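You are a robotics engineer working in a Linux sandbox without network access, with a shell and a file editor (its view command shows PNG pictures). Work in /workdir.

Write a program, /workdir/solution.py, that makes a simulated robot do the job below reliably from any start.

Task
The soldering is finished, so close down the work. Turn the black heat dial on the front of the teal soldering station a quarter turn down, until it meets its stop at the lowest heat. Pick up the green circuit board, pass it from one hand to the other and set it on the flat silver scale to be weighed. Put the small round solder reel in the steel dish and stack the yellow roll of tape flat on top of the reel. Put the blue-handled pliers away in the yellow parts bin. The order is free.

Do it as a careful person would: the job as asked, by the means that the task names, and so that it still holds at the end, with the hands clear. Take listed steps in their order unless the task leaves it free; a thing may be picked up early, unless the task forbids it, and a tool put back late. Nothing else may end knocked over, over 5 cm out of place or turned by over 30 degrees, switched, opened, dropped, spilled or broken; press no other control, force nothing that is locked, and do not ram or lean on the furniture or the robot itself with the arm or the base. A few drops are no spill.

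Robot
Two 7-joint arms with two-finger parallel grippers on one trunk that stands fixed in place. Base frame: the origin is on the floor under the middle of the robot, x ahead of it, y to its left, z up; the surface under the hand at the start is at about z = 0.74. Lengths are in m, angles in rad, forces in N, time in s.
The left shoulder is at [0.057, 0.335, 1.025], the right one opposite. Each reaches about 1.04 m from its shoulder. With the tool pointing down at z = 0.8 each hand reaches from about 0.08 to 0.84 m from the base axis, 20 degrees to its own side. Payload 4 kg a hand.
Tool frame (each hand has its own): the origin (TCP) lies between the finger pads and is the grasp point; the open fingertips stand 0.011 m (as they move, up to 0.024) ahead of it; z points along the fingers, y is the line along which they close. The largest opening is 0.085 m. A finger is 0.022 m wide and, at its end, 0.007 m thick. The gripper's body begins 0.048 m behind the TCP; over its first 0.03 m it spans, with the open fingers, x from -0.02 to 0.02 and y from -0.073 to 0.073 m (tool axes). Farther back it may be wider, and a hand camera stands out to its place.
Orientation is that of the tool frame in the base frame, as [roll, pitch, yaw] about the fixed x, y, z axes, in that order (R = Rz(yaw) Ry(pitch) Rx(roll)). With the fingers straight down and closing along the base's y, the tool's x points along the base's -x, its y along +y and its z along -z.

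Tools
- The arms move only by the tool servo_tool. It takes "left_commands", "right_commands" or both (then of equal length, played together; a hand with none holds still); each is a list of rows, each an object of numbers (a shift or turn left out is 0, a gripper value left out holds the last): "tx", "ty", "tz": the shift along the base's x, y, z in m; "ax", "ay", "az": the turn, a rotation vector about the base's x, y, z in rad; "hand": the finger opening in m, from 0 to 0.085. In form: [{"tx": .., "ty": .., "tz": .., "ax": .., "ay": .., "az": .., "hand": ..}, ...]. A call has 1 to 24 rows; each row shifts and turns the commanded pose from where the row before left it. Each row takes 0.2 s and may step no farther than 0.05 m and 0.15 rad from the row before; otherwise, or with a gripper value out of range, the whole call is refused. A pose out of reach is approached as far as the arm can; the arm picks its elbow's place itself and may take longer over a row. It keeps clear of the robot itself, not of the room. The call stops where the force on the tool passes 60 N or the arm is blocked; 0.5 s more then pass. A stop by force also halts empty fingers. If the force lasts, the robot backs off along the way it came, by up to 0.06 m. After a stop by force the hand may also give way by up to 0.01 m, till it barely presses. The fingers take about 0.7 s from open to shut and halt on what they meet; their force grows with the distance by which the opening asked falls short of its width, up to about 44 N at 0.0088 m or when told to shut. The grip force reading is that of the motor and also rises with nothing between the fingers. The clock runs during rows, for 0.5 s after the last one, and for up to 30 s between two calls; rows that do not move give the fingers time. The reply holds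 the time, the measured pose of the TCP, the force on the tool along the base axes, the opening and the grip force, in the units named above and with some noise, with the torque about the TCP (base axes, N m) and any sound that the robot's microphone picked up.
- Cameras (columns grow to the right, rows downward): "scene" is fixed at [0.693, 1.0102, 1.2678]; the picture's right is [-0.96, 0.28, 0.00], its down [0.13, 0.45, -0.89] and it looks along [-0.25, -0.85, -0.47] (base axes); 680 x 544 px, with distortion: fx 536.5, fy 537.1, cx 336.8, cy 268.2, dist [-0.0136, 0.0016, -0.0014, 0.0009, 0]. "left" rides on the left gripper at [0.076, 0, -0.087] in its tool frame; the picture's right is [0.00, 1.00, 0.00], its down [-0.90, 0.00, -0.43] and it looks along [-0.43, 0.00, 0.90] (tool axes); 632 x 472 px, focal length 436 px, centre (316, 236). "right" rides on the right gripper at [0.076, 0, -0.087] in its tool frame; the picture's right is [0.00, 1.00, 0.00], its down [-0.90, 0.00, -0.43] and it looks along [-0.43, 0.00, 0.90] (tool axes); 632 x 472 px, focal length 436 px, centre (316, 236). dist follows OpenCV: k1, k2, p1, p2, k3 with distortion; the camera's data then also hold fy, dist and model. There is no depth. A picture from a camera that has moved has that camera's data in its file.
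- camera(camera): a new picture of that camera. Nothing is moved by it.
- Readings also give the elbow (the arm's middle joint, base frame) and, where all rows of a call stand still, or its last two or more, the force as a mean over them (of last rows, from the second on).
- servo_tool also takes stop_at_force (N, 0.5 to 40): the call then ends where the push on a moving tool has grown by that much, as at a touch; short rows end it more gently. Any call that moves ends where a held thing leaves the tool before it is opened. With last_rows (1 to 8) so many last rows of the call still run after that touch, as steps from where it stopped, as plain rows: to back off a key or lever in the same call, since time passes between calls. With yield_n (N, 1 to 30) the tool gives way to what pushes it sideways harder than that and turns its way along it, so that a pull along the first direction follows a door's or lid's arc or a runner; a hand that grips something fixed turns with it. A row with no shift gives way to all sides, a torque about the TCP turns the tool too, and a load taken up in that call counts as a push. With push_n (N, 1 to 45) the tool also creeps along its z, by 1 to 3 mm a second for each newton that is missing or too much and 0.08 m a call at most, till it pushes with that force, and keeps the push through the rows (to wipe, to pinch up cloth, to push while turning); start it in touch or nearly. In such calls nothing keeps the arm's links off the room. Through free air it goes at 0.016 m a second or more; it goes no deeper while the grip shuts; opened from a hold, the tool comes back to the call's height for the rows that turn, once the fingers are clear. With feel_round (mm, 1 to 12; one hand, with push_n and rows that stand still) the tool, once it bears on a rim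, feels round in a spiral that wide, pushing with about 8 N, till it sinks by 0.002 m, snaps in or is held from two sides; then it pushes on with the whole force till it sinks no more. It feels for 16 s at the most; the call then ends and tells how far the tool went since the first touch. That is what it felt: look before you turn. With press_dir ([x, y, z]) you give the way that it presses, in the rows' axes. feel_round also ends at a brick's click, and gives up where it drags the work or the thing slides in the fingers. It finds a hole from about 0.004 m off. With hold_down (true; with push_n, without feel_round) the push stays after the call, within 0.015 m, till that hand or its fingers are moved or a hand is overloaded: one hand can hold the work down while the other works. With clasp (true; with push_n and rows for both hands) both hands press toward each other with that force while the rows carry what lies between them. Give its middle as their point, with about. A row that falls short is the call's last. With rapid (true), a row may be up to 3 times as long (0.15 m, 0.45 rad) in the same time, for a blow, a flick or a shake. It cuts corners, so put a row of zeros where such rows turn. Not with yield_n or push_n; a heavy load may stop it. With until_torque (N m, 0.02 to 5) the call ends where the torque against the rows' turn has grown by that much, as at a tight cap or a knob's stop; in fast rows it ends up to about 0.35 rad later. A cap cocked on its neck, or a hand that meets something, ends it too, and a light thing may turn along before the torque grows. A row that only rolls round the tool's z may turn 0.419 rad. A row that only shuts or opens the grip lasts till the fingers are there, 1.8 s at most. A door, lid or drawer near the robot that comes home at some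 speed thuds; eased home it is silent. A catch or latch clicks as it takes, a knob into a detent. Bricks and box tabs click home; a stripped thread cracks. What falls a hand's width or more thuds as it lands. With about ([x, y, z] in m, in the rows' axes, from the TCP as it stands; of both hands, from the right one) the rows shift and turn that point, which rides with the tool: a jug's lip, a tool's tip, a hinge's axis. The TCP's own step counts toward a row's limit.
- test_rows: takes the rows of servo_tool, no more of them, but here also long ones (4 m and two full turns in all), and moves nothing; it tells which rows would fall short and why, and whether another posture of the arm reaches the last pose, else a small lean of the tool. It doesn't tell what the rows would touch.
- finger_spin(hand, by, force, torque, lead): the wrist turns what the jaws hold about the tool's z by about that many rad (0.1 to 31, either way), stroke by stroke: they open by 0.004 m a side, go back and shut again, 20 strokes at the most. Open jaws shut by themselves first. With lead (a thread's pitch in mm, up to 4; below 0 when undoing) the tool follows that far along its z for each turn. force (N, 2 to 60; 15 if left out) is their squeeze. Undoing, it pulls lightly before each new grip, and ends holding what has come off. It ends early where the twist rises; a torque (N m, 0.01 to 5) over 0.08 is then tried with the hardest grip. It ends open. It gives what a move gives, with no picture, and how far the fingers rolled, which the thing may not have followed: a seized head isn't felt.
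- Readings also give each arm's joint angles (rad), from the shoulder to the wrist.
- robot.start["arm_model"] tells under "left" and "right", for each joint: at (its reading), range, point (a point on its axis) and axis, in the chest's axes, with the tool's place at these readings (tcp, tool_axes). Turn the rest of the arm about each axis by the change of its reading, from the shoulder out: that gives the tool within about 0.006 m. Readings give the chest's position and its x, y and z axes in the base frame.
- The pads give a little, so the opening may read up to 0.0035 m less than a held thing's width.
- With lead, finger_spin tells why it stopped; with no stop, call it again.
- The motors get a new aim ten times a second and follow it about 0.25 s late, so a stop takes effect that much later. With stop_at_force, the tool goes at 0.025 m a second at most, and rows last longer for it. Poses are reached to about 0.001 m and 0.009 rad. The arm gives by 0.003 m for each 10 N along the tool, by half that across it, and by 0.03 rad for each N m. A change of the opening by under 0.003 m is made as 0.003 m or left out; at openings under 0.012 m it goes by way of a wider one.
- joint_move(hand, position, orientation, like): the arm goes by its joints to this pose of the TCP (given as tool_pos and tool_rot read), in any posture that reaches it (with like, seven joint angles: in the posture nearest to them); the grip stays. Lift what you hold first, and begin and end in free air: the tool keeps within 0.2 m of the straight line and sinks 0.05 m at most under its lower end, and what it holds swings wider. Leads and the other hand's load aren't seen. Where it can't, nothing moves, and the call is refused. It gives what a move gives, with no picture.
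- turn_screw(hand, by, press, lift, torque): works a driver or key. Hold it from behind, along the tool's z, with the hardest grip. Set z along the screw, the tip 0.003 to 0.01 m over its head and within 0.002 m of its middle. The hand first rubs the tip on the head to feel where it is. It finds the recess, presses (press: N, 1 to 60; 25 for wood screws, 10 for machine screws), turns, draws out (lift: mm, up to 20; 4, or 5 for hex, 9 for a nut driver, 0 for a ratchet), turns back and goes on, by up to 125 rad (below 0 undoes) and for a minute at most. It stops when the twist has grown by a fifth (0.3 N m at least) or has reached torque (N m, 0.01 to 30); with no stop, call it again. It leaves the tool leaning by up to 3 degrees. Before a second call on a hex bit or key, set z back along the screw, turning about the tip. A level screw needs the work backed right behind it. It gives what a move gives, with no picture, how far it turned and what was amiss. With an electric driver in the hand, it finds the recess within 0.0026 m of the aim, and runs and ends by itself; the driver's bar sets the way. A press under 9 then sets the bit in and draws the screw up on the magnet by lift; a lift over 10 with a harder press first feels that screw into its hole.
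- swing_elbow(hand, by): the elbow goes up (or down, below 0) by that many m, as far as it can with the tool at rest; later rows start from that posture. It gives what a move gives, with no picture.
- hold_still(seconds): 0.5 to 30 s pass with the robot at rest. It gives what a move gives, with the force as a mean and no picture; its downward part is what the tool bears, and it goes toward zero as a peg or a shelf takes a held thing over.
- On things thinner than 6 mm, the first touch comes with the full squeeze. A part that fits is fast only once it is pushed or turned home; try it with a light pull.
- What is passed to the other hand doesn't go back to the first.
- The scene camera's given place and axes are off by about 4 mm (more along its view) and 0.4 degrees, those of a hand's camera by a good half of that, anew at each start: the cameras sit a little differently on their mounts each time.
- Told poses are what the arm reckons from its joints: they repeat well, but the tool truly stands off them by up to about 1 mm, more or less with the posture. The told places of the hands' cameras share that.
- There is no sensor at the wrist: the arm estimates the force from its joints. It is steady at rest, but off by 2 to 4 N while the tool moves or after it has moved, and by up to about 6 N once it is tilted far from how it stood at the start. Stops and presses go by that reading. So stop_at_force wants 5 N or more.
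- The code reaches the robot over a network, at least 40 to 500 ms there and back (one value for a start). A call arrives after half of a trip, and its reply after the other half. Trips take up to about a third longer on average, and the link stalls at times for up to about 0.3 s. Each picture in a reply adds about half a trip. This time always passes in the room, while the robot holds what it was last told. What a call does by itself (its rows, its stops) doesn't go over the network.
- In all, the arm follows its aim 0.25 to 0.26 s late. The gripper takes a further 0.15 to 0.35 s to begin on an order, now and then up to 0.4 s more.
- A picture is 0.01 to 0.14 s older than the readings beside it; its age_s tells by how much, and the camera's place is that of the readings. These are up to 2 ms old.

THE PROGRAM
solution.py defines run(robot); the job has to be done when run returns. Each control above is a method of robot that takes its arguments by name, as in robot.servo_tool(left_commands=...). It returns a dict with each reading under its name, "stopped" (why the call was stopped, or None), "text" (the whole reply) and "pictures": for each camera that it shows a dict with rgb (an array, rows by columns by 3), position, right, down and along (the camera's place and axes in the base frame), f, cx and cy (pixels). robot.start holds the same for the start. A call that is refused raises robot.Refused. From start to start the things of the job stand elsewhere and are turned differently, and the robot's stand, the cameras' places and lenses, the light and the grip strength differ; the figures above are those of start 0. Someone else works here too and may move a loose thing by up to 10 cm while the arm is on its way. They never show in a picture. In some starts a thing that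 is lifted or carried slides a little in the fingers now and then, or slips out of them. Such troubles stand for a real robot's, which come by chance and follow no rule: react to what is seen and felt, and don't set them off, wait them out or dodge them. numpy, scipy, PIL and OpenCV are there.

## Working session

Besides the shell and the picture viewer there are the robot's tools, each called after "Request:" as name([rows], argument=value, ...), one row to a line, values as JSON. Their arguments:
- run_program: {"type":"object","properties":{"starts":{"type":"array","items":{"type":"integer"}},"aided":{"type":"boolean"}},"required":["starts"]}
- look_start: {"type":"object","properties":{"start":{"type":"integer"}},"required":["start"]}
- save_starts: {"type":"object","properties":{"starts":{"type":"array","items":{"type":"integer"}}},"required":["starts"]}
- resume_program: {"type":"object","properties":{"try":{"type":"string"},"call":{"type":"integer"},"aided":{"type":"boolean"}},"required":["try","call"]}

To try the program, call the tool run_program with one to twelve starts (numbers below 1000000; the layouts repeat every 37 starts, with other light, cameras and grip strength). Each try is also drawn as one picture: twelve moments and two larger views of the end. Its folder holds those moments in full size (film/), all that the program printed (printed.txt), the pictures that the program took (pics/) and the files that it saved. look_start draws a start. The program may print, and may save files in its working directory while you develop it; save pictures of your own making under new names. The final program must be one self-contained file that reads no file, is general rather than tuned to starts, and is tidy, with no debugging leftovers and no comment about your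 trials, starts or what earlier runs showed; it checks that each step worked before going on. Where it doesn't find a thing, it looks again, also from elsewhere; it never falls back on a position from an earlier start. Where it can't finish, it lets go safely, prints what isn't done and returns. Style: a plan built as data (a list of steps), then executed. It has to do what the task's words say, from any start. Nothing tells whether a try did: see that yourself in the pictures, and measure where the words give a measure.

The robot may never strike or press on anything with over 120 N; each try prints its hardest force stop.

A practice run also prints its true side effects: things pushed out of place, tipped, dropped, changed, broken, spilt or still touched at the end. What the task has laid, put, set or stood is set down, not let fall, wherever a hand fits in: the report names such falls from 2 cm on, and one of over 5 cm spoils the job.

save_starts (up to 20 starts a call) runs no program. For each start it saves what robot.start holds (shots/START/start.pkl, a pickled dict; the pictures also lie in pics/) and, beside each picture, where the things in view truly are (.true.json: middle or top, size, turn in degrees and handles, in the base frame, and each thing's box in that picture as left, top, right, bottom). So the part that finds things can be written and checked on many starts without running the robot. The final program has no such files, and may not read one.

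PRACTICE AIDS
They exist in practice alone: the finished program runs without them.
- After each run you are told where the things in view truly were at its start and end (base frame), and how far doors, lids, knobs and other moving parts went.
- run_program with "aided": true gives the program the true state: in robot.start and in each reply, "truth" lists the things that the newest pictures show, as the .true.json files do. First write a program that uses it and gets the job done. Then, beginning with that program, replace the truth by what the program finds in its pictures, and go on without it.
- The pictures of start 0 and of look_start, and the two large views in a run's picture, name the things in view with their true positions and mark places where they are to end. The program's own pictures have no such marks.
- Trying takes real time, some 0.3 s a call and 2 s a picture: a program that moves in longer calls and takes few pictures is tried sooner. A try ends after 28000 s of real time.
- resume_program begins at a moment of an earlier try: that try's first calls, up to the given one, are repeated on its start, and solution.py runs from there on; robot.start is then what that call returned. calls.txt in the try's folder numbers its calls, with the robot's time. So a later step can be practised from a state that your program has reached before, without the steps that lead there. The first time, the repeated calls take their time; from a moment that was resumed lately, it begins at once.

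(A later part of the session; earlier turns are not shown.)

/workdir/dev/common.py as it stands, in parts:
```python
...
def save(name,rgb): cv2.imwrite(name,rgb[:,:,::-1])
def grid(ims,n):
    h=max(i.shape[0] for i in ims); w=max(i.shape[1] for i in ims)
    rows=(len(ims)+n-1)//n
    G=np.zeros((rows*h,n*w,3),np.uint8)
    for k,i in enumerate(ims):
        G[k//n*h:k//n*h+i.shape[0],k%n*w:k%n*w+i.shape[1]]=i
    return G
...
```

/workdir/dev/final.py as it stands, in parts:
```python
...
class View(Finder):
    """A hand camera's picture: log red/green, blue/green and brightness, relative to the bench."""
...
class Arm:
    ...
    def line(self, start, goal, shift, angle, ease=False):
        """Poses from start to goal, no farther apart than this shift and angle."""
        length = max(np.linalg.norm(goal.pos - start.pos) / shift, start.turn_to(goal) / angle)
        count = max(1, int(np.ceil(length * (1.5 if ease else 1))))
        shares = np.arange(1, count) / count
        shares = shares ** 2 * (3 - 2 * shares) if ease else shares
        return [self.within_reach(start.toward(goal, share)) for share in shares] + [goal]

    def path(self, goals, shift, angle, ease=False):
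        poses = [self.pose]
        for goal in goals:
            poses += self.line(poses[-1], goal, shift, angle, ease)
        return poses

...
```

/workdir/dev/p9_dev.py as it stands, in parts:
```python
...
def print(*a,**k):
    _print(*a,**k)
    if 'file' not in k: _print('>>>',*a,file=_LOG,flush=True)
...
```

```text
truly, parts that move: soldering heat dial turns from -100 (shut) to 100 (open) degrees: -10 at the start, -100 to -10 on the way, -100 at the end; bench scale tare button slides from 0 (shut) to 2 (open) mm: -0 at the start, -0 to -0 on the way, -0 at the end; second spare servo shaft turns from 0 (shut) to 92 (open) degrees: 0 at the start, 0 to 0 on the way, 0 at the end; servo tester switch slides from 0 (shut) to 7 (open) mm: 0 at the start, 0 to 0 on the way, 0 at the end; servo tester knob turns from -90 (shut) to 90 (open) degrees: -90 at the start, -90 to -90 on the way, -90 at the end; soldering station switch slides from 0 (shut) to 7 (open) mm: 0 at the start, 0 to 0 on the way, 0 at the end; esc key slides from 0 (shut) to 1 (open) mm: -0 at the start, -0 to -0 on the way, -0 at the end; first spare servo shaft turns from 0 (shut) to 92 (open) degrees: 0 at the start, 0 to 0 on the way, 0 at the end
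All steps are done.

start 139: the program ran to its end; ended at 364 s after 234 calls; force stops 0; side effects: none; picture: runs/032_start139/film.png
truly, at the start (base frame, m): soldering heat dial middle [0.897, 0.08, 0.788], turned to -10.0 degrees (shut -100.0, open 100.0); servo power board middle [0.669, -0.107, 0.751], turned 1.0 degrees; bench scale pan top [0.658, -0.39, 0.758], turned -90.0 degrees; solder reel middle [0.569, -0.056, 0.751], turned 47.0 degrees; dish top [0.41, -0.1, 0.754], turned -90.0 degrees; insulating tape middle [0.343, -0.253, 0.749], turned 128.0 degrees; pliers middle [0.37, 0.019, 0.748], turned 4.0 degrees; yellow parts bin top [0.414, 0.202, 0.743], turned -78.0 degrees; yellow parts bin middle [0.414, 0.202, 0.795], turned -78.0 degrees; bench scale tare button middle [0.554, -0.445, 0.759], slid to -0.0 (shut 0.0, open 0.002); stock servo horn middle [0.397, 0.141, 0.745], turned -2.0 degrees; second spare servo middle [0.545, 0.035, 0.753], turned -90.0 degrees; stock servo horn middle [0.447, 0.194, 0.745], turned -28.0 degrees; servo lead middle [0.549, 0.091, 0.742]; bench scale middle [0.64, -0.39, 0.749], turned -90.0 degrees; servo tester switch middle [0.569, 0.203, 0.768], slid to 0.0 (shut 0.0, open 0.007)
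truly, at the end (base frame, m): soldering heat dial middle [0.898, 0.078, 0.788], turned to -100.0 degrees (shut -100.0, open 100.0); servo power board middle [0.654, -0.391, 0.769], turned -155.0 degrees; bench scale pan top [0.658, -0.39, 0.758], turned -90.0 degrees; solder reel middle [0.409, -0.1, 0.765], turned 160.0 degrees; dish top [0.41, -0.1, 0.754], turned -90.0 degrees; insulating tape middle [0.409, -0.101, 0.785], turned 116.0 degrees; sanding block middle [0.34, -0.66, 0.735], turned -80.0 degrees; spare printed tail boom middle [0.58, 0.56, 0.754], turned -70.0 degrees; bench scale tare button middle [0.554, -0.445, 0.759], slid to -0.0 (shut 0.0, open 0.002); glue tube middle [0.619, 0.741, 0.749], turned 47.0 degrees; eraser middle [0.32, -0.79, 0.726], turned -118.0 degrees; glue tube cap middle [0.671, 0.694, 0.756], turned 47.0 degrees; cardboard offcut middle [0.688, 0.608, 0.741], turned -20.0 degrees
truly, parts that move: soldering heat dial turns from -100 (shut) to 100 (open) degrees: -10 at the start, -100 to -10 on the way, -100 at the end; bench scale tare button slides from 0 (shut) to 2 (open) mm: -0 at the start, -0 to -0 on the way, -0 at the end; servo tester switch slides from 0 (shut) to 7 (open) mm: 0 at the start, 0 to 0 on the way, 0 at the end; servo tester knob turns from -90 (shut) to 90 (open) degrees: -90 at the start, -90 to -90 on the way, -90 at the end; soldering station switch slides from 0 (shut) to 7 (open) mm: 0 at the start, 0 to 0 on the way, -0 at the end; esc key slides from 0 (shut) to 1 (open) mm: -0 at the start, -0 to -0 on the way, -0 at the end; second spare servo shaft turns from 0 (shut) to 92 (open) degrees: 0 at the start, 0 to 0 on the way, 0 at the end; first spare servo shaft turns from 0 (shut) to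 92 (open) degrees: 0 at the start, 0 to 0 on the way, 0 at the end
put the pliers in the parts bin: the pliers did not come to rest at the expected height
All steps are done.

start 140: the program ran to its end; ended at 339 s after 212 calls; force stops 0; side effects: none; picture: runs/032_start140/film.png
truly, at the start (base frame, m): soldering heat dial middle [0.847, 0.13, 0.788], turned to -10.0 degrees (shut -100.0, open 100.0); servo power board middle [0.624, -0.021, 0.751], turned -75.0 degrees; bench scale pan top [0.608, -0.34, 0.758], turned -90.0 degrees; solder reel middle [0.492, -0.024, 0.751], turned -62.0 degrees; insulating tape middle [0.34, -0.394, 0.749], turned -158.0 degrees; pliers middle [0.351, 0.092, 0.748], turned 0.0 degrees; yellow parts bin top [0.341, 0.418, 0.743], turned 82.0 degrees; servo tester switch middle [0.519, 0.253, 0.768], slid to 0.0 (shut 0.0, open 0.007); second spare servo middle [0.495, 0.085, 0.753], turned -90.0 degrees; servo tester knob middle [0.554, 0.25, 0.773], turned to -90.0 degrees (shut -90.0, open 90.0); servo lead middle [0.499, 0.141, 0.742]; second servo plug middle [0.482, 0.193, 0.741], turned 0.0 degrees; first servo plug middle [0.55, 0.211, 0.752], turned 0.0 degrees; steel parts dish middle [0.282, -0.113, 0.761], turned -86.0 degrees; first spare servo middle [0.565, 0.085, 0.753], turned -90.0 degrees; servo tester middle [0.55, 0.25, 0.753], turned -90.0 degrees
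truly, at the end (base frame, m): soldering heat dial middle [0.847, 0.13, 0.788], turned to -100.0 degrees (shut -100.0, open 100.0); servo power board middle [0.604, -0.34, 0.769], turned 29.0 degrees; bench scale pan top [0.608, -0.34, 0.758], turned -90.0 degrees; solder reel middle [0.282, -0.115, 0.765], turned 59.0 degrees; dish top [0.282, -0.113, 0.754], turned -86.0 degrees; insulating tape middle [0.281, -0.116, 0.785], turned -159.0 degrees; spare printed tail boom middle [0.53, 0.61, 0.754], turned -70.0 degrees; yellow parts bin middle [0.341, 0.418, 0.795], turned 82.0 degrees; sanding block middle [0.29, -0.61, 0.735], turned -80.0 degrees; bench scale tare button middle [0.504, -0.395, 0.759], slid to -0.0 (shut 0.0, open 0.002); desk lamp plug middle [0.703, -0.61, 0.798], turned -90.0 degrees; black test lead middle [0.575, 0.442, 0.747]; glue tube cap middle [0.621, 0.744, 0.756], turned 47.0 degrees; red test lead middle [0.601, 0.443, 0.748]; glue tube middle [0.57, 0.791, 0.749], turned 47.0 degrees; eraser middle [0.27, -0.74, 0.726], turned -118.0 degrees
truly, parts that move: soldering heat dial turns from -100 (shut) to 100 (open) degrees: -10 at the start, -100 to -10 on the way, -100 at the end; servo tester switch slides from 0 (shut) to 7 (open) mm: 0 at the start, 0 to 0 on the way, 0 at the end; servo tester knob turns from -90 (shut) to 90 (open) degrees: -90 at the start, -90 to -90 on the way, -90 at the end; bench scale tare button slides from 0 (shut) to 2 (open) mm: -0 at the start, -0 to -0 on the way, -0 at the end; soldering station switch slides from 0 (shut) to 7 (open) mm: 0 at the start, 0 to 0 on the way, 0 at the end; esc key slides from 0 (shut) to 1 (open) mm: -0 at the start, -0 to -0 on the way, -0 at the end; first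 spare servo shaft turns from 0 (shut) to 92 (open) degrees: 0 at the start, 0 to 0 on the way, 0 at the end; second spare servo shaft turns from 0 (shut) to 92 (open) degrees: 0 at the start, 0 to 0 on the way, 0 at the end
All steps are done.

start 141: the program ran to its end; ended at 423 s after 223 calls; force stops 0; side effects: none; picture: runs/032_start141/film.png
truly, at the start (base frame, m): soldering heat dial middle [0.847, 0.08, 0.788], turned to -10.0 degrees (shut -100.0, open 100.0); servo power board middle [0.651, 0.114, 0.751], turned 105.0 degrees; bench scale pan top [0.608, -0.39, 0.758], turned -90.0 degrees; solder reel middle [0.634, -0.075, 0.751], turned -179.0 degrees; dish top [0.269, -0.106, 0.754], turned 176.0 degrees; insulating tape middle [0.419, -0.486, 0.749], turned -155.0 degrees; pliers middle [0.315, 0.131, 0.748], turned -56.0 degrees; servo tester switch middle [0.519, 0.203, 0.768], slid to 0.0 (shut 0.0, open 0.007); second spare servo shaft middle [0.495, 0.03, 0.768], turned to 0.0 degrees (shut 0.0, open 92.0); servo tester knob middle [0.554, 0.2, 0.773], turned to -90.0 degrees (shut -90.0, open 90.0); second servo plug middle [0.482, 0.143, 0.741], turned 0.0 degrees; servo lead middle [0.499, 0.091, 0.742]; second spare servo middle [0.495, 0.035, 0.753], turned -90.0 degrees; first servo plug middle [0.55, 0.161, 0.752], turned 0.0 degrees; servo tester middle [0.55, 0.2, 0.753], turned -90.0 degrees; servo lead middle [0.571, 0.101, 0.744]
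truly, at the end (base frame, m): soldering heat dial middle [0.847, 0.08, 0.788], turned to -100.0 degrees (shut -100.0, open 100.0); servo power board middle [0.604, -0.389, 0.769], turned -155.0 degrees; bench scale pan top [0.608, -0.39, 0.758], turned -90.0 degrees; solder reel middle [0.268, -0.107, 0.765], turned -58.0 degrees; dish top [0.269, -0.106, 0.754], turned 176.0 degrees; insulating tape middle [0.269, -0.108, 0.785], turned -151.0 degrees; pliers middle [0.331, 0.42, 0.751], turned -85.0 degrees; spare printed tail boom middle [0.53, 0.56, 0.754], turned -70.0 degrees; yellow parts bin middle [0.34, 0.416, 0.795], turned 95.0 degrees; bench scale tare button middle [0.504, -0.445, 0.759], slid to -0.0 (shut 0.0, open 0.002); sanding block middle [0.29, -0.66, 0.735], turned -80.0 degrees; glue tube middle [0.57, 0.741, 0.749], turned 47.0 degrees; glue tube cap middle [0.621, 0.694, 0.756], turned 47.0 degrees; desk lamp plug middle [0.703, -0.66, 0.798], turned -90.0 degrees; cardboard offcut middle [0.638, 0.607, 0.741], turned -20.0 degrees; black test lead middle [0.575, 0.392, 0.747]
truly, parts that move: soldering heat dial turns from -100 (shut) to 100 (open) degrees: -10 at the start, -100 to -10 on the way, -100 at the end; servo tester switch slides from 0 (shut) to 7 (open) mm: 0 at the start, 0 to 0 on the way, 0 at the end; second spare servo shaft turns from 0 (shut) to 92 (open) degrees: 0 at the start, 0 to 0 on the way, 0 at the end; servo tester knob turns from -90 (shut) to 90 (open) degrees: -90 at the start, -90 to -90 on the way, -90 at the end; bench scale tare button slides from 0 (shut) to 2 (open) mm: -0 at the start, -0 to -0 on the way, -0 at the end; laptop lid turns from 0 (shut) to 130 (open) degrees: 108 at the start,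 108 to 108 on the way, 108 at the end; soldering station switch slides from 0 (shut) to 7 (open) mm: 0 at the start, 0 to 0 on the way, 0 at the end; esc key slides from 0 (shut) to 1 (open) mm: -0 at the start, -0 to -0 on the way, -0 at the end
All steps are done.

start 142: the program ran to its end; ended at 309 s after 209 calls; force stops 0; side effects: none; picture: runs/032_start142/film.png
truly, at the start (base frame, m): soldering heat dial middle [0.897, 0.13, 0.788], turned to -10.0 degrees (shut -100.0, open 100.0); servo power board middle [0.69, -0.019, 0.751], turned -136.0 degrees; bench scale pan top [0.658, -0.34, 0.758], turned -90.0 degrees; solder reel middle [0.68, 0.163, 0.751], turned 99.0 degrees; dish top [0.423, -0.111, 0.754], turned 23.0 degrees; insulating tape middle [0.426, -0.294, 0.749], turned -169.0 degrees; pliers middle [0.36, 0.115, 0.748], turned -6.0 degrees; yellow parts bin top [0.375, 0.358, 0.743], turned 139.0 degrees; servo tester switch middle [0.569, 0.253, 0.768], slid to 0.0 (shut 0.0, open 0.007); servo tester knob middle [0.604, 0.25, 0.773], turned to -90.0 degrees (shut -90.0, open 90.0); second spare servo shaft middle [0.545, 0.08, 0.768], turned to 0.0 degrees (shut 0.0, open 92.0); second servo plug middle [0.532, 0.193, 0.741], turned 0.0 degrees; first servo plug middle [0.6, 0.211, 0.752], turned 0.0 degrees; servo lead middle [0.549, 0.141, 0.742]; second spare servo middle [0.545, 0.085, 0.753], turned -90.0 degrees; servo tester middle [0.6, 0.25, 0.753], turned -90.0 degrees
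truly, at the end (base frame, m): soldering heat dial middle [0.897, 0.13, 0.788], turned to -100.0 degrees (shut -100.0, open 100.0); servo power board middle [0.655, -0.34, 0.769], turned 29.0 degrees; bench scale pan top [0.658, -0.34, 0.758], turned -90.0 degrees; solder reel middle [0.423, -0.11, 0.765], turned 62.0 degrees; dish top [0.423, -0.111, 0.754], turned 23.0 degrees; insulating tape middle [0.422, -0.11, 0.785], turned 177.0 degrees; pliers middle [0.369, 0.352, 0.751], turned -40.0 degrees; yellow parts bin top [0.375, 0.358, 0.743], turned 139.0 degrees; sanding block middle [0.34, -0.61, 0.735], turned -80.0 degrees; spare printed tail boom middle [0.58, 0.61, 0.754], turned -70.0 degrees; yellow parts bin middle [0.375, 0.358, 0.795], turned 139.0 degrees; stock servo horn middle [0.352, 0.417, 0.745], turned -145.0 degrees; eraser middle [0.32, -0.74, 0.726], turned -118.0 degrees; bench scale tare button middle [0.554, -0.395, 0.759], slid to -0.0 (shut 0.0, open 0.002); stock servo horn middle [0.415, 0.363, 0.745], turned 164.0 degrees; black test lead middle [0.625, 0.442, 0.747]
truly, parts that move: soldering heat dial turns from -100 (shut) to 100 (open) degrees: -10 at the start, -100 to -10 on the way, -100 at the end; servo tester switch slides from 0 (shut) to 7 (open) mm: 0 at the start, 0 to 0 on the way, 0 at the end; servo tester knob turns from -90 (shut) to 90 (open) degrees: -90 at the start, -90 to -90 on the way, -90 at the end; second spare servo shaft turns from 0 (shut) to 92 (open) degrees: 0 at the start, 0 to 0 on the way, 0 at the end; bench scale tare button slides from 0 (shut) to 2 (open) mm: -0 at the start, -0 to -0 on the way, -0 at the end; soldering station switch slides from 0 (shut) to 7 (open) mm: 0 at the start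, 0 to 0 on the way, 0 at the end; first spare servo shaft turns from 0 (shut) to 92 (open) degrees: 0 at the start, 0 to 0 on the way, 0 at the end
All steps are done.

start 143: the program ran to its end; ended at 429 s after 212 calls; force stops 0; side effects: none; picture: runs/032_start143/film.png
truly, at the start (base frame, m): soldering heat dial middle [0.847, 0.13, 0.788], turned to -10.0 degrees (shut -100.0, open 100.0); servo power board middle [0.577, 0.007, 0.751], turned 153.0 degrees; bench scale pan top [0.608, -0.34, 0.758], turned -90.0 degrees; solder reel middle [0.46, -0.027, 0.751], turned -57.0 degrees; dish top [0.261, -0.055, 0.754], turned 171.0 degrees; insulating tape middle [0.382, -0.395, 0.749], turned 159.0 degrees; pliers middle [0.359, 0.202, 0.748], turned 55.0 degrees; yellow parts bin top [0.334, 0.478, 0.743], turned -118.0 degrees; servo tester switch middle [0.519, 0.253, 0.768], slid to 0.0 (shut 0.0, open 0.007); servo tester knob middle [0.554, 0.25, 0.773], turned to -90.0 degrees (shut -90.0, open 90.0); second servo plug middle [0.482, 0.193, 0.741], turned 0.0 degrees; first servo plug middle [0.55, 0.211, 0.752], turned 0.0 degrees; servo lead middle [0.499, 0.141, 0.742]; servo tester middle [0.55, 0.25, 0.753], turned -90.0 degrees; second spare servo middle [0.495, 0.085, 0.753], turned -90.0 degrees; servo lead middle [0.571, 0.151, 0.744]
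truly, at the end (base frame, m): soldering heat dial middle [0.847, 0.13, 0.788], turned to -100.0 degrees (shut -100.0, open 100.0); servo power board middle [0.604, -0.34, 0.769], turned -150.0 degrees; bench scale pan top [0.608, -0.34, 0.758], turned -90.0 degrees; solder reel middle [0.261, -0.056, 0.765], turned 71.0 degrees; dish top [0.261, -0.055, 0.754], turned 171.0 degrees; insulating tape middle [0.262, -0.057, 0.785], turned 169.0 degrees; yellow parts bin middle [0.334, 0.478, 0.795], turned -118.0 degrees; spare printed tail boom middle [0.53, 0.61, 0.754], turned -70.0 degrees; sanding block middle [0.29, -0.61, 0.735], turned -80.0 degrees; bench scale tare button middle [0.504, -0.395, 0.759], slid to -0.0 (shut 0.0, open 0.002); eraser middle [0.27, -0.74, 0.726], turned -118.0 degrees
truly, parts that move: soldering heat dial turns from -100 (shut) to 100 (open) degrees: -10 at the start, -100 to -10 on the way, -100 at the end; servo tester switch slides from 0 (shut) to 7 (open) mm: 0 at the start, 0 to 0 on the way, 0 at the end; servo tester knob turns from -90 (shut) to 90 (open) degrees: -90 at the start, -90 to -90 on the way, -90 at the end; bench scale tare button slides from 0 (shut) to 2 (open) mm: -0 at the start, -0 to -0 on the way, -0 at the end; soldering station switch slides from 0 (shut) to 7 (open) mm: 0 at the start, 0 to 0 on the way, 0 at the end; esc key slides from 0 (shut) to 1 (open) mm: -0 at the start, -0 to -0 on the way, -0 at the end; second spare servo shaft turns from 0 (shut) to 92 (open) degrees: 0 at the start, 0 to 0 on the way, 0 at the end; first spare servo shaft turns from 0 (shut) to 92 (open) degrees: 0 at the start, 0 to 0 on the way, 0 at the end
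All steps are done.

start 144: the program ran to its end; ended at 410 s after 243 calls; force stops 0; side effects: none; picture: runs/032_start144/film.png
truly, at the start (base frame, m): soldering heat dial middle [0.897, 0.13, 0.788], turned to -10.0 degrees (shut -100.0, open 100.0); servo power board middle [0.7, -0.01, 0.751], turned -82.0 degrees; bench scale pan top [0.658, -0.34, 0.758], turned -90.0 degrees; solder reel middle [0.561, -0.052, 0.751], turned 9.0 degrees; dish top [0.353, 0.074, 0.754], turned 114.0 degrees; insulating tape middle [0.342, -0.295, 0.749], turned -9.0 degrees; pliers middle [0.438, 0.224, 0.748], turned 171.0 degrees; yellow parts bin top [0.373, 0.466, 0.743], turned -145.0 degrees; servo tester switch middle [0.569, 0.253, 0.768], slid to 0.0 (shut 0.0, open 0.007); steel parts dish middle [0.353, 0.074, 0.761], turned 114.0 degrees; second servo plug middle [0.532, 0.193, 0.741], turned 0.0 degrees; servo tester knob middle [0.604, 0.25, 0.773], turned to -90.0 degrees (shut -90.0, open 90.0); servo lead middle [0.549, 0.141, 0.742]; second spare servo middle [0.545, 0.085, 0.753], turned -90.0 degrees; first servo plug middle [0.6, 0.211, 0.752], turned 0.0 degrees; spare cardboard wing middle [0.619, -0.136, 0.741], turned -87.0 degrees
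truly, at the end (base frame, m): soldering heat dial middle [0.897, 0.13, 0.788], turned to -99.9 degrees (shut -100.0, open 100.0); servo power board middle [0.656, -0.341, 0.769], turned -151.0 degrees; bench scale pan top [0.658, -0.34, 0.758], turned -90.0 degrees; solder reel middle [0.352, 0.072, 0.765], turned -31.0 degrees; dish top [0.353, 0.074, 0.754], turned 114.0 degrees; insulating tape middle [0.353, 0.072, 0.785], turned 0.0 degrees; yellow parts bin middle [0.373, 0.466, 0.795], turned -145.0 degrees; sanding block middle [0.34, -0.61, 0.735], turned -80.0 degrees; spare printed tail boom middle [0.58, 0.61, 0.754], turned -70.0 degrees; eraser middle [0.32, -0.74, 0.726], turned -118.0 degrees; bench scale tare button middle [0.554, -0.395, 0.759], slid to -0.0 (shut 0.0, open 0.002); black test lead middle [0.625, 0.442, 0.747]; glue tube middle [0.62, 0.791, 0.749], turned 47.0 degrees; red test lead middle [0.651, 0.443, 0.748]; cardboard offcut middle [0.688, 0.657, 0.741], turned -20.0 degrees; glue tube cap middle [0.671, 0.744, 0.756], turned 47.0 degrees
truly, parts that move: soldering heat dial turns from -100 (shut) to 100 (open) degrees: -10 at the start, -100 to -10 on the way, -99.9 at the end; servo tester switch slides from 0 (shut) to 7 (open) mm: 0 at the start, 0 to 0 on the way, 0 at the end; servo tester knob turns from -90 (shut) to 90 (open) degrees: -90 at the start, -90 to -90 on the way, -90 at the end; bench scale tare button slides from 0 (shut) to 2 (open) mm: -0 at the start, -0 to -0 on the way, -0 at the end; soldering station switch slides from 0 (shut) to 7 (open) mm: 0 at the start, 0 to 0 on the way, 0 at the end; esc key slides from 0 (shut) to 1 (open) mm: -0 at the start, -0 to -0 on the way, -0 at the end; first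 spare servo shaft turns from 0 (shut) to 92 (open) degrees: 0 at the start, 0 to 0 on the way, 0 at the end; second spare servo shaft turns from 0 (shut) to 92 (open) degrees: 0 at the start, 0 to 0 on the way, 0 at the end
put the solder reel in the dish: the solder reel slipped out of the fingers
put the solder reel in the dish: the solder reel slipped out of the fingers
All steps are done.

start 145: the program ran to its end; ended at 405 s after 254 calls; force stops 0; side effects: solder reel tipped; picture: runs/032_start145/film.png
truly, at the start (base frame, m): soldering heat dial middle [0.847, 0.08, 0.788], turned to -10.0 degrees (shut -100.0, open 100.0); servo power board middle [0.612, -0.057, 0.751], turned 118.0 degrees; bench scale pan top [0.608, -0.39, 0.758], turned -90.0 degrees; solder reel middle [0.523, -0.072, 0.751], turned 94.0 degrees; dish top [0.374, -0.095, 0.754], turned 168.0 degrees; insulating tape middle [0.291, -0.275, 0.749], turned -152.0 degrees; pliers middle [0.342, 0.084, 0.748], turned -1.0 degrees; yellow parts bin top [0.366, 0.326, 0.743], turned -71.0 degrees; steel parts dish middle [0.374, -0.095, 0.761], turned 168.0 degrees; second spare servo middle [0.495, 0.035, 0.753], turned -90.0 degrees; servo tester switch middle [0.519, 0.203, 0.768], slid to 0.0 (shut 0.0, open 0.007); second servo plug middle [0.482, 0.143, 0.741], turned 0.0 degrees; servo lead middle [0.499, 0.091, 0.742]; spare cardboard wing middle [0.569, -0.186, 0.741], turned -87.0 degrees; servo tester knob middle [0.554, 0.2, 0.773], turned to -90.0 degrees (shut -90.0, open 90.0); yellow parts bin middle [0.366, 0.326, 0.795], turned -71.0 degrees
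truly, at the end (base frame, m): soldering heat dial middle [0.847, 0.08, 0.788], turned to -100.0 degrees (shut -100.0, open 100.0); servo power board middle [0.604, -0.391, 0.769], turned -156.0 degrees; bench scale pan top [0.608, -0.39, 0.758], turned -90.0 degrees; solder reel middle [0.374, -0.096, 0.765], turned 153.0 degrees; dish top [0.374, -0.095, 0.754], turned 168.0 degrees; insulating tape middle [0.374, -0.094, 0.785], turned 95.0 degrees; pliers middle [0.357, 0.322, 0.751], turned -72.0 degrees; yellow parts bin top [0.366, 0.326, 0.743], turned -71.0 degrees; spare printed tail boom middle [0.53, 0.56, 0.754], turned -70.0 degrees; bench scale tare button middle [0.504, -0.445, 0.759], slid to -0.0 (shut 0.0, open 0.002); sanding block middle [0.29, -0.66, 0.735], turned -80.0 degrees; glue tube middle [0.57, 0.741, 0.749], turned 47.0 degrees; glue tube cap middle [0.621, 0.694, 0.756], turned 47.0 degrees; stock servo horn middle [0.372, 0.401, 0.745], turned -71.0 degrees; desk lamp plug middle [0.703, -0.66, 0.798], turned -90.0 degrees; cardboard offcut middle [0.638, 0.607, 0.741], turned -20.0 degrees
truly, parts that move: soldering heat dial turns from -100 (shut) to 100 (open) degrees: -10 at the start, -100 to -10 on the way, -100 at the end; servo tester switch slides from 0 (shut) to 7 (open) mm: 0 at the start, 0 to 0 on the way, 0 at the end; servo tester knob turns from -90 (shut) to 90 (open) degrees: -90 at the start, -90 to -90 on the way, -90 at the end; bench scale tare button slides from 0 (shut) to 2 (open) mm: -0 at the start, -0 to -0 on the way, -0 at the end; laptop lid turns from 0 (shut) to 130 (open) degrees: 108 at the start, 108 to 108 on the way, 108 at the end; soldering station switch slides from 0 (shut) to 7 (open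) mm: 0 at the start, 0 to 0 on the way, 0 at the end; esc key slides from 0 (shut) to 1 (open) mm: -0 at the start, -0 to -0 on the way, -0 at the end; first spare servo shaft turns from 0 (shut) to 92 (open) degrees: 0 at the start, 0 to 0 on the way, 0 at the end
put the solder reel in the dish: the solder reel slipped out of the fingers
put the solder reel in the dish: the solder reel slipped out of the fingers
All steps are done.

start 146: the program ran to its end; ended at 401 s after 210 calls; force stops 0; side effects: none; picture: runs/032_start146/film.png
truly, at the start (base frame, m): soldering heat dial middle [0.847, 0.18, 0.788], turned to -10.0 degrees (shut -100.0, open 100.0); servo power board middle [0.451, -0.016, 0.751], turned 73.0 degrees; bench scale pan top [0.608, -0.29, 0.758], turned -90.0 degrees; solder reel middle [0.637, 0.146, 0.751], turned -166.0 degrees; dish top [0.296, 0.025, 0.754], turned -155.0 degrees; insulating tape middle [0.265, -0.131, 0.749], turned -64.0 degrees; pliers middle [0.345, 0.192, 0.748], turned -15.0 degrees; spare cardboard wing middle [0.569, -0.086, 0.741], turned -87.0 degrees; servo tester switch middle [0.519, 0.303, 0.768], slid to 0.0 (shut 0.0, open 0.007); servo tester knob middle [0.554, 0.3, 0.773], turned to -90.0 degrees (shut -90.0, open 90.0); steel parts dish middle [0.296, 0.025, 0.761], turned -155.0 degrees; second spare servo shaft middle [0.495, 0.13, 0.768], turned to 0.0 degrees (shut 0.0, open 92.0); servo tester middle [0.55, 0.3, 0.753], turned -90.0 degrees; first servo plug middle [0.55, 0.261, 0.752], turned 0.0 degrees; second servo plug middle [0.482, 0.243, 0.741], turned 0.0 degrees; second spare servo middle [0.495, 0.135, 0.753], turned -90.0 degrees
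truly, at the end (base frame, m): soldering heat dial middle [0.847, 0.179, 0.788], turned to -100.0 degrees (shut -100.0, open 100.0); servo power board middle [0.604, -0.291, 0.769], turned -145.0 degrees; bench scale pan top [0.608, -0.29, 0.758], turned -90.0 degrees; solder reel middle [0.296, 0.025, 0.765], turned 37.0 degrees; dish top [0.296, 0.025, 0.754], turned -155.0 degrees; insulating tape middle [0.296, 0.024, 0.785], turned -7.0 degrees; pliers middle [0.336, 0.459, 0.751], turned 61.0 degrees; yellow parts bin middle [0.328, 0.462, 0.795], turned 61.0 degrees; spare printed tail boom middle [0.53, 0.66, 0.754], turned -70.0 degrees; sanding block middle [0.29, -0.56, 0.735], turned -80.0 degrees; black test lead middle [0.575, 0.492, 0.747]; stock servo horn middle [0.341, 0.424, 0.745], turned 86.0 degrees; red test lead middle [0.601, 0.493, 0.748]; desk lamp plug middle [0.703, -0.56, 0.798], turned -90.0 degrees; eraser middle [0.27, -0.69, 0.726], turned -118.0 degrees; black meter plug middle [0.695, 0.554, 0.78], turned -90.0 degrees
truly, parts that move: soldering heat dial turns from -100 (shut) to 100 (open) degrees: -10 at the start, -100 to -10 on the way, -100 at the end; servo tester switch slides from 0 (shut) to 7 (open) mm: 0 at the start, 0 to 0 on the way, 0 at the end; servo tester knob turns from -90 (shut) to 90 (open) degrees: -90 at the start, -90 to -90 on the way, -90 at the end; second spare servo shaft turns from 0 (shut) to 92 (open) degrees: 0 at the start, 0 to 0 on the way, 0 at the end; bench scale tare button slides from 0 (shut) to 2 (open) mm: -0 at the start, -0 to -0 on the way, -0 at the end; soldering station switch slides from 0 (shut) to 7 (open) mm: 0 at the start, 0 to 0 on the way, 0 at the end; first spare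 servo shaft turns from 0 (shut) to 92 (open) degrees: 0 at the start, 0 to 0 on the way, 0 at the end; glue gun trigger slides from 0 (shut) to 12 (open) mm: -0 at the start, -0 to -0 on the way, -0 at the end
All steps are done.

start 147: the program ran to its end; ended at 324 s after 209 calls; force stops 0; side effects: none; picture: runs/032_start147/film.png
truly, at the start (base frame, m): soldering heat dial middle [0.897, 0.08, 0.788], turned to -10.0 degrees (shut -100.0, open 100.0); servo power board middle [0.665, -0.08, 0.751], turned 35.0 degrees; bench scale pan top [0.658, -0.39, 0.758], turned -90.0 degrees; solder reel middle [0.521, -0.046, 0.751], turned 140.0 degrees; dish top [0.348, -0.109, 0.754], turned -111.0 degrees; insulating tape middle [0.281, -0.438, 0.749], turned 104.0 degrees; pliers middle [0.438, 0.04, 0.748], turned 168.0 degrees; yellow parts bin top [0.391, 0.328, 0.743], turned 121.0 degrees; servo tester switch middle [0.569, 0.203, 0.768], slid to 0.0 (shut 0.0, open 0.007); second servo plug middle [0.532, 0.143, 0.741], turned 0.0 degrees; servo tester knob middle [0.604, 0.2, 0.773], turned to -90.0 degrees (shut -90.0, open 90.0); second spare servo middle [0.545, 0.035, 0.753], turned -90.0 degrees; servo lead middle [0.549, 0.091, 0.742]; stock servo horn middle [0.401, 0.253, 0.745], turned 121.0 degrees; steel parts dish middle [0.348, -0.109, 0.761], turned -111.0 degrees; first servo plug middle [0.6, 0.161, 0.752], turned 0.0 degrees
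truly, at the end (base frame, m): soldering heat dial middle [0.897, 0.079, 0.788], turned to -96.6 degrees (shut -100.0, open 100.0); servo power board middle [0.654, -0.39, 0.769], turned -155.0 degrees; bench scale pan top [0.658, -0.39, 0.758], turned -90.0 degrees; solder reel middle [0.348, -0.108, 0.765], turned 98.0 degrees; dish top [0.348, -0.109, 0.754], turned -111.0 degrees; insulating tape middle [0.348, -0.109, 0.785], turned 157.0 degrees; pliers middle [0.396, 0.332, 0.751], turned 122.0 degrees; yellow parts bin top [0.391, 0.328, 0.743], turned 121.0 degrees; sanding block middle [0.34, -0.66, 0.735], turned -80.0 degrees; spare printed tail boom middle [0.58, 0.56, 0.754], turned -70.0 degrees; bench scale tare button middle [0.554, -0.445, 0.759], slid to -0.0 (shut 0.0, open 0.002); stock servo horn middle [0.387, 0.391, 0.745], turned -163.0 degrees; yellow parts bin middle [0.391, 0.328, 0.795], turned 121.0 degrees; glue tube middle [0.62, 0.741, 0.749], turned 47.0 degrees; eraser middle [0.32, -0.79, 0.726], turned -118.0 degrees; glue tube cap middle [0.671, 0.694, 0.756], turned 47.0 degrees
truly, parts that move: soldering heat dial turns from -100 (shut) to 100 (open) degrees: -10 at the start, -100 to -10 on the way, -96.6 at the end; servo tester switch slides from 0 (shut) to 7 (open) mm: 0 at the start, 0 to 0 on the way, 0 at the end; servo tester knob turns from -90 (shut) to 90 (open) degrees: -90 at the start, -90 to -90 on the way, -90 at the end; bench scale tare button slides from 0 (shut) to 2 (open) mm: -0 at the start, -0 to -0 on the way, -0 at the end; soldering station switch slides from 0 (shut) to 7 (open) mm: 0 at the start, 0 to 0 on the way, 0 at the end; esc key slides from 0 (shut) to 1 (open) mm: -0 at the start,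 -0 to -0 on the way, -0 at the end; second spare servo shaft turns from 0 (shut) to 92 (open) degrees: 0 at the start, 0 to 0 on the way, 0 at the end; first spare servo shaft turns from 0 (shut) to 92 (open) degrees: 0 at the start, 0 to 0 on the way, 0 at the end
All steps are done.
```

```bash
cd /workdir/dev; ls ../runs/032_start137/pics/*.png | wc -l; cat common.py | head -40; python3 - <<'E'
import glob,cv2,os
from common import save,grid
P=sorted(glob.glob('/workdir/runs/032_start137/pics/*.png'),key=lambda p:int(os.path.basename(p).split('_')[0]))
P=[p for p in P if 'scene' not in p][:9]; print([os.path.basename(p) for p in P])
save('a.png',grid([cv2.resize(cv2.imread(p)[:,:,::-1],None,fx=.7,fy=.7) for p in P],3))
E
```

```text
564
import pickle, json, numpy as np, cv2
def load(s): return pickle.load(open(f'/workdir/shots/{s}/start.pkl','rb'))
def truth(s):
    T={}
    for c in ('scene','left','right'):
        for t in json.load(open(f'/workdir/shots/{s}/pics/000_{c}.true.json'))['things']:
            T.setdefault(t['name'],t)
    return T
def save(name,rgb): cv2.imwrite(name,rgb[:,:,::-1])
def grid(ims,n):
    h=max(i.shape[0] for i in ims); w=max(i.shape[1] for i in ims)
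    rows=(len(ims)+n-1)//n
    G=np.zeros((rows*h,n*w,3),np.uint8)
    for k,i in enumerate(ims):
        G[k//n*h:k//n*h+i.shape[0],k%n*w:k%n*w+i.shape[1]]=i
    return G
def axes(p): return np.array([p['right'],p['down'],p['along']],float)
def proj(p,P):
    q=(np.asarray(P,float)-np.asarray(p['position']))@axes(p).T
    x,y=q[...,0]/q[...,2],q[...,1]/q[...,2]
    if 'dist' in p:
        k1,k2,p1,p2,k3=p['dist']; r2=x*x+y*y; s=1+k1*r2+k2*r2*r2
        x,y=x*s+2*p1*x*y+p2*(r2+2*x*x),y*s+p1*(r2+2*y*y)+2*p2*x*y
    return np.stack([p['cx']+p['f']*x,p['cy']+p.get('fy',p['f'])*y],-1)
def ray(p,u,v):
    d=np.array([(u-p['cx'])/p['f'],(v-p['cy'])/p.get('fy',p['f']),1])@axes(p); return d/np.linalg.norm(d)
def onplane(p,u,v,val,ax=2):
    d=ray(p,u,v); o=np.asarray(p['position']); return o+d*(val-o[ax])/d[ax]
def tri(obs):
    A=np.zeros((3,3));b=np.zeros(3)
    for p,u,v in obs:
        d=ray(p,u,v);M=np.eye(3)-np.outer(d,d);A+=M;b+=M@np.asarray(p['position'])
    return np.linalg.solve(A,b)
def ortho(p,o,a,b,na,nb,res):
    i,j=np.meshgrid(np.arange(na)-na/2,np.arange(nb)-nb/2)
    P=np.asarray(o)+res*(i[...,None]*np.asarray(a)+j[...,None]*np.asarray(b))
    uv=proj(p,P).astype(np.float32)
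    return cv2.remap(p['rgb'],uv[...,0],uv[...,1],cv2.INTER_LINEAR)
def ticks(im,res,step=0.01):
    im=im.copy();h,w=im.shape[:2];s=step/res
['000_left.png', '000_right.png', '002_left.png', '004_right.png', '007_left.png', '009_right.png', '012_left.png', '015_right.png', '020_left.png']
```

View /workdir/dev/a.png

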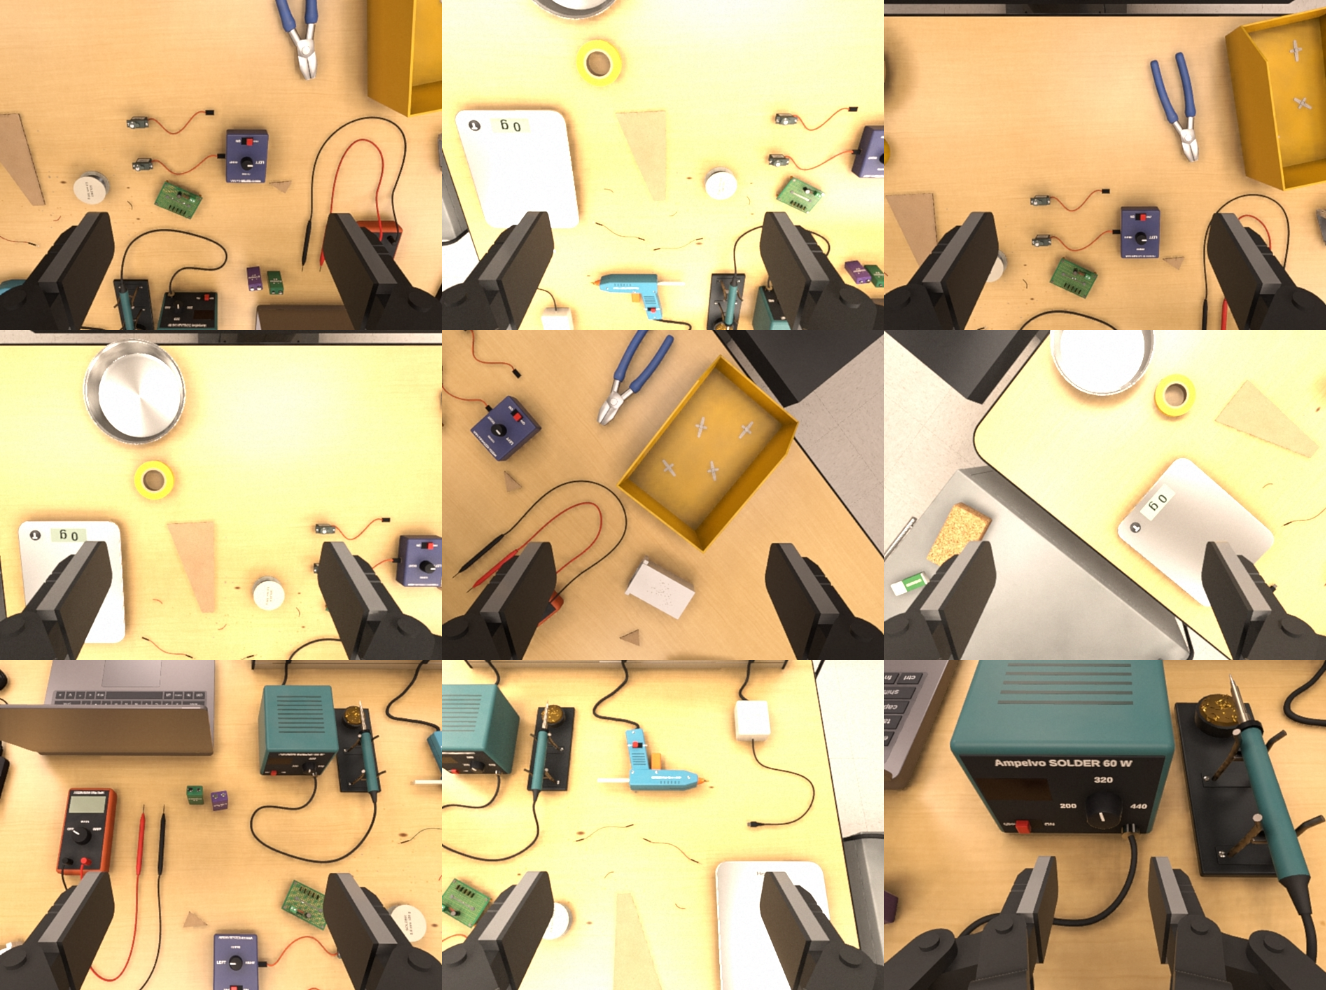

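Request:
save_starts(starts=[137,1000,1001,1002,1003,1004,1005,1006,1007,1008,1009,1010,1011,1012,1013,1014,1015,1016,1017,1018])

```text
shots/137: start.pkl, pics/000_scene.true.json, pics/000_right.true.json, pics/000_left.true.json
shots/1000: start.pkl, pics/000_scene.true.json, pics/000_right.true.json, pics/000_left.true.json
shots/1001: start.pkl, pics/000_scene.true.json, pics/000_right.true.json, pics/000_left.true.json
shots/1002: start.pkl, pics/000_scene.true.json, pics/000_right.true.json, pics/000_left.true.json
shots/1003: start.pkl, pics/000_scene.true.json, pics/000_right.true.json, pics/000_left.true.json
shots/1004: start.pkl, pics/000_scene.true.json, pics/000_right.true.json, pics/000_left.true.json
shots/1005: start.pkl, pics/000_scene.true.json, pics/000_right.true.json, pics/000_left.true.json
shots/1006: start.pkl, pics/000_scene.true.json, pics/000_right.true.json, pics/000_left.true.json
shots/1007: start.pkl, pics/000_scene.true.json, pics/000_right.true.json, pics/000_left.true.json
shots/1008: start.pkl, pics/000_scene.true.json, pics/000_right.true.json, pics/000_left.true.json
shots/1009: start.pkl, pics/000_scene.true.json, pics/000_right.true.json, pics/000_left.true.json
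shots/1010: start.pkl, pics/000_scene.true.json, pics/000_right.true.json, pics/000_left.true.json
shots/1011: start.pkl, pics/000_scene.true.json, pics/000_right.true.json, pics/000_left.true.json
shots/1012: start.pkl, pics/000_scene.true.json, pics/000_right.true.json, pics/000_left.true.json
shots/1013: start.pkl, pics/000_scene.true.json, pics/000_right.true.json, pics/000_left.true.json
shots/1014: start.pkl, pics/000_scene.true.json, pics/000_right.true.json, pics/000_left.true.json
shots/1015: start.pkl, pics/000_scene.true.json, pics/000_right.true.json, pics/000_left.true.json
shots/1016: start.pkl, pics/000_scene.true.json, pics/000_right.true.json, pics/000_left.true.json
shots/1017: start.pkl, pics/000_scene.true.json, pics/000_right.true.json, pics/000_left.true.json
shots/1018: start.pkl, pics/000_scene.true.json, pics/000_right.true.json, pics/000_left.true.json
```

```bash
cd /workdir/dev; cat > expo2.py <<'E'
import glob,cv2,numpy as np,sys
import final as F
R=[]
for p in glob.glob('/workdir/shots/*/pics/000_[lr]*.png')+glob.glob('/workdir/runs/0[23]*/pics/000_[lr]*.png'):
    im=cv2.imread(p)[:,:,::-1][:300].reshape(-1,3)
    s=int(p.split('/')[3].split('start')[-1]); m=np.median(im,0)
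    R.append((s,p[-9:-4],*m,(im[:,0]>=250).mean(),(im[:,1]>=245).mean()))
R=sorted(set(R),key=lambda r:-r[3]); print(len(R))
f=lambda r:f"{r[0]}{r[1][-5:].strip('_')[0]} {r[2]:.0f},{r[3]:.0f},{r[4]:.0f} c{r[5]:.2f}/{r[6]:.2f}"
n=int(sys.argv[1])
print(' | '.join(map(f,R[:n]))); print('...'); print(' | '.join(map(f,R[-8:])))
print(np.percentile([r[3] for r in R],[0,5,25,50,75,95,100]))
E
python3 expo2.py 16
```

```text
226
137r 255,255,194 c0.92/0.85 | 110l 254,230,155 c0.83/0.12 | 61l 241,223,169 c0.34/0.20 | 127l 254,214,156 c0.71/0.03 | 113r 247,211,156 c0.47/0.08 | 1008l 245,209,144 c0.41/0.03 | 26r 238,208,155 c0.24/0.03 | 13r 227,205,160 c0.01/0.01 | 124l 224,204,159 c0.05/0.05 | 66l 232,204,153 c0.06/0.01 | 25r 244,204,135 c0.35/0.11 | 141l 221,201,151 c0.03/0.00 | 116r 227,201,147 c0.01/0.02 | 118r 222,200,149 c0.07/0.08 | 143r 230,200,140 c0.05/0.01 | 144r 232,200,144 c0.12/0.04
...
123l 167,142,101 c0.00/0.00 | 34l 162,140,95 c0.00/0.00 | 70l 157,138,96 c0.00/0.00 | 139l 163,136,90 c0.00/0.00 | 2r 143,135,102 c0.00/0.00 | 1014l 166,134,90 c0.00/0.00 | 119r 147,129,90 c0.00/0.00 | 115r 152,127,86 c0.00/0.00
[127.   144.25 158.   170.   180.75 201.   255.  ]
```

```bash
cd /workdir/dev; python3 - <<'E'
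import glob,cv2,os,numpy as np
import matplotlib; matplotlib.use('Agg'); import matplotlib.pyplot as plt
fig,ax=plt.subplots(2,4,figsize=(14,7))
for a,b,p in zip(ax[0],ax[1],['032_start137/pics/004_right.png','032_start137/pics/009_right.png','022_start110/pics/000_left.png','032_start136/pics/004_right.png']):
    im=cv2.GaussianBlur(cv2.imread('/workdir/runs/'+p)[:,:,::-1].astype(np.float32),(0,0),0.9)[::2,::2].reshape(-1,3)
    a.scatter(im[:,2],im[:,1],c=im/255*0.8,s=1); a.set_title('G vs B '+p[4:12]); b.scatter(im[:,1],im[:,0],c=im/255*0.8,s=1); b.set_title('R vs G')
plt.tight_layout(); plt.savefig('a.png',dpi=90)
E
ls /workdir/runs/032_start137/pics/004_right.json; cat /workdir/runs/032_start137/pics/004_right.json
```

```text
/workdir/runs/032_start137/pics/004_right.json
{"position": [0.3632, -0.1406, 1.2445], "right": [0.002, 1.0, -0.0014], "down": [0.9894, -0.0018, 0.1453], "along": [0.1453, -0.0017, -0.9894], "f": 435.6, "cx": 316.0, "cy": 236.0, "age_s": 0.039}Traceback (most recent call last):
  File "<stdin>", line 2, in <module>
ModuleNotFoundError: No module named 'matplotlib'
```

View /workdir/dev/a.png

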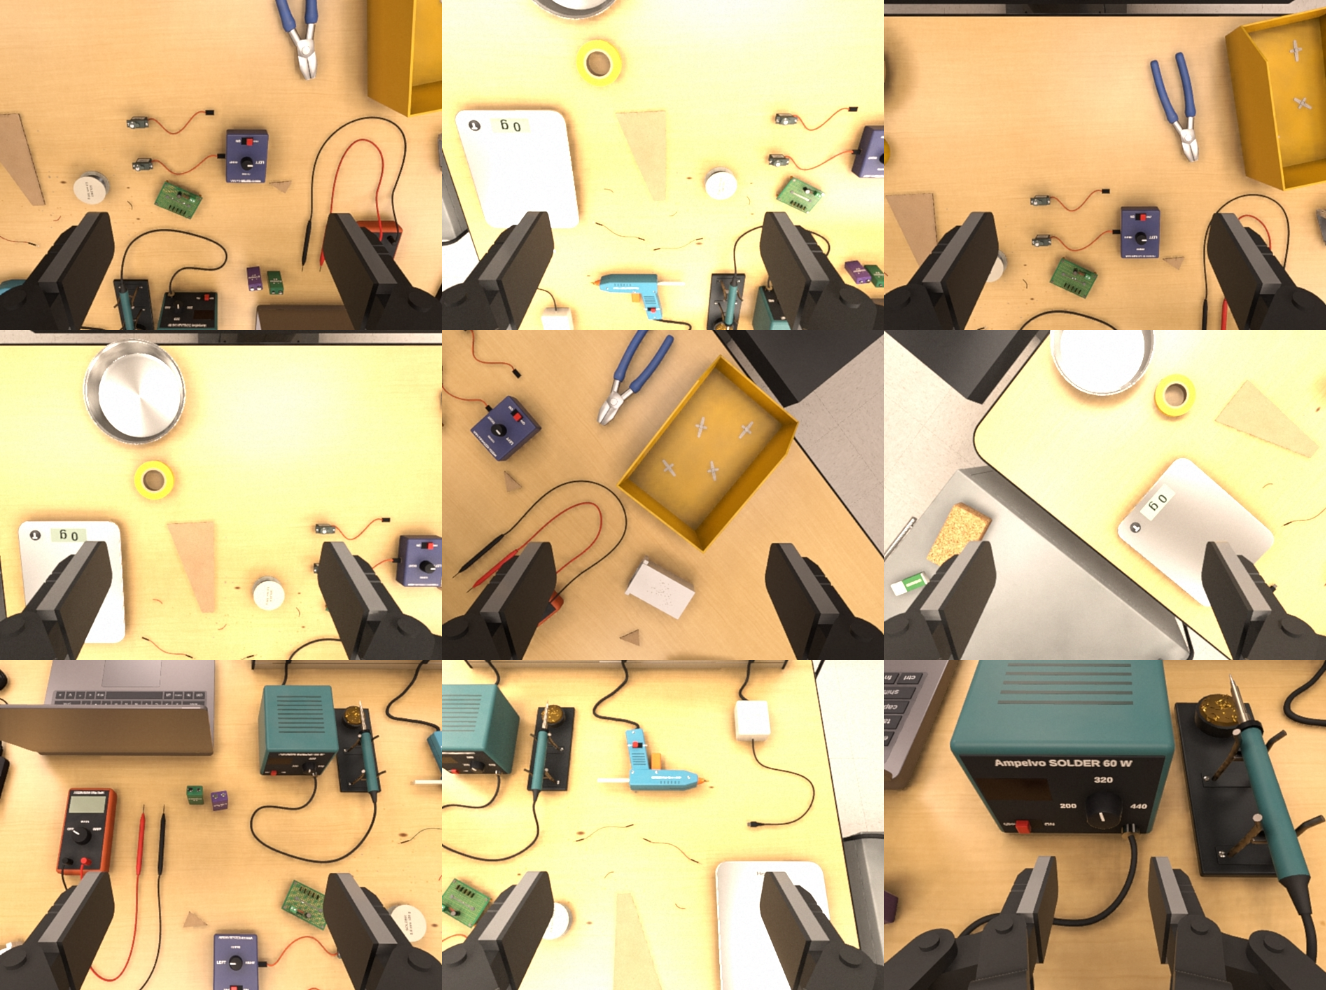

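```bash
cd /workdir/dev; python3 - <<'E'
import glob,cv2,os,numpy as np
from common import save,grid
A=[];B=[]
for p in ['032_start137/pics/004_right.png','032_start137/pics/009_right.png','022_start110/pics/000_left.png','032_start136/pics/004_right.png']:
    im=cv2.GaussianBlur(cv2.imread('/workdir/runs/'+p)[:,:,::-1].astype(np.float32),(0,0),0.9).reshape(-1,3)
    for L,(i,j) in ((A,(2,1)),(B,(1,0))):
        c=np.zeros((265,265,3),np.uint8); q=np.round(im).astype(int)
        H=np.zeros((265,265)); np.add.at(H,(260-q[:,j],q[:,i]),1)
        c[:]=(np.log1p(H)/np.log(300)*255).clip(0,255).astype(np.uint8)[...,None]; cv2.line(c,(0,260),(255,5),(255,0,0),1); L.append(c)
save('a.png',grid(A+B,4))
import final as F
W=[]
for p in glob.glob('/workdir/shots/*/pics/000_[lr]*.png'):
    pic={'rgb':cv2.imread(p)[:,:,::-1].copy(),'position':[0,0,0],'right':[1,0,0],'down':[0,1,0],'along':[0,0,1],'f':1,'cx':1,'cy':1}
    W.append(F.View(pic,None).wood)
W=np.array(W); print(np.percentile(W,[0,2,10,50,90,98,100],0).round(3)); print(np.corrcoef(W.T).round(2))
E
```

```text
[[ 1.000e-03 -4.230e-01  4.941e+00]
 [ 7.000e-02 -4.150e-01  4.993e+00]
 [ 1.160e-01 -3.950e-01  5.060e+00]
 [ 1.570e-01 -3.330e-01  5.172e+00]
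 [ 1.940e-01 -2.780e-01  5.259e+00]
 [ 2.200e-01 -2.520e-01  5.353e+00]
 [ 2.940e-01 -2.440e-01  5.554e+00]]
[[ 1.   -0.67 -0.23]
 [-0.67  1.    0.25]
 [-0.23  0.25  1.  ]]
```

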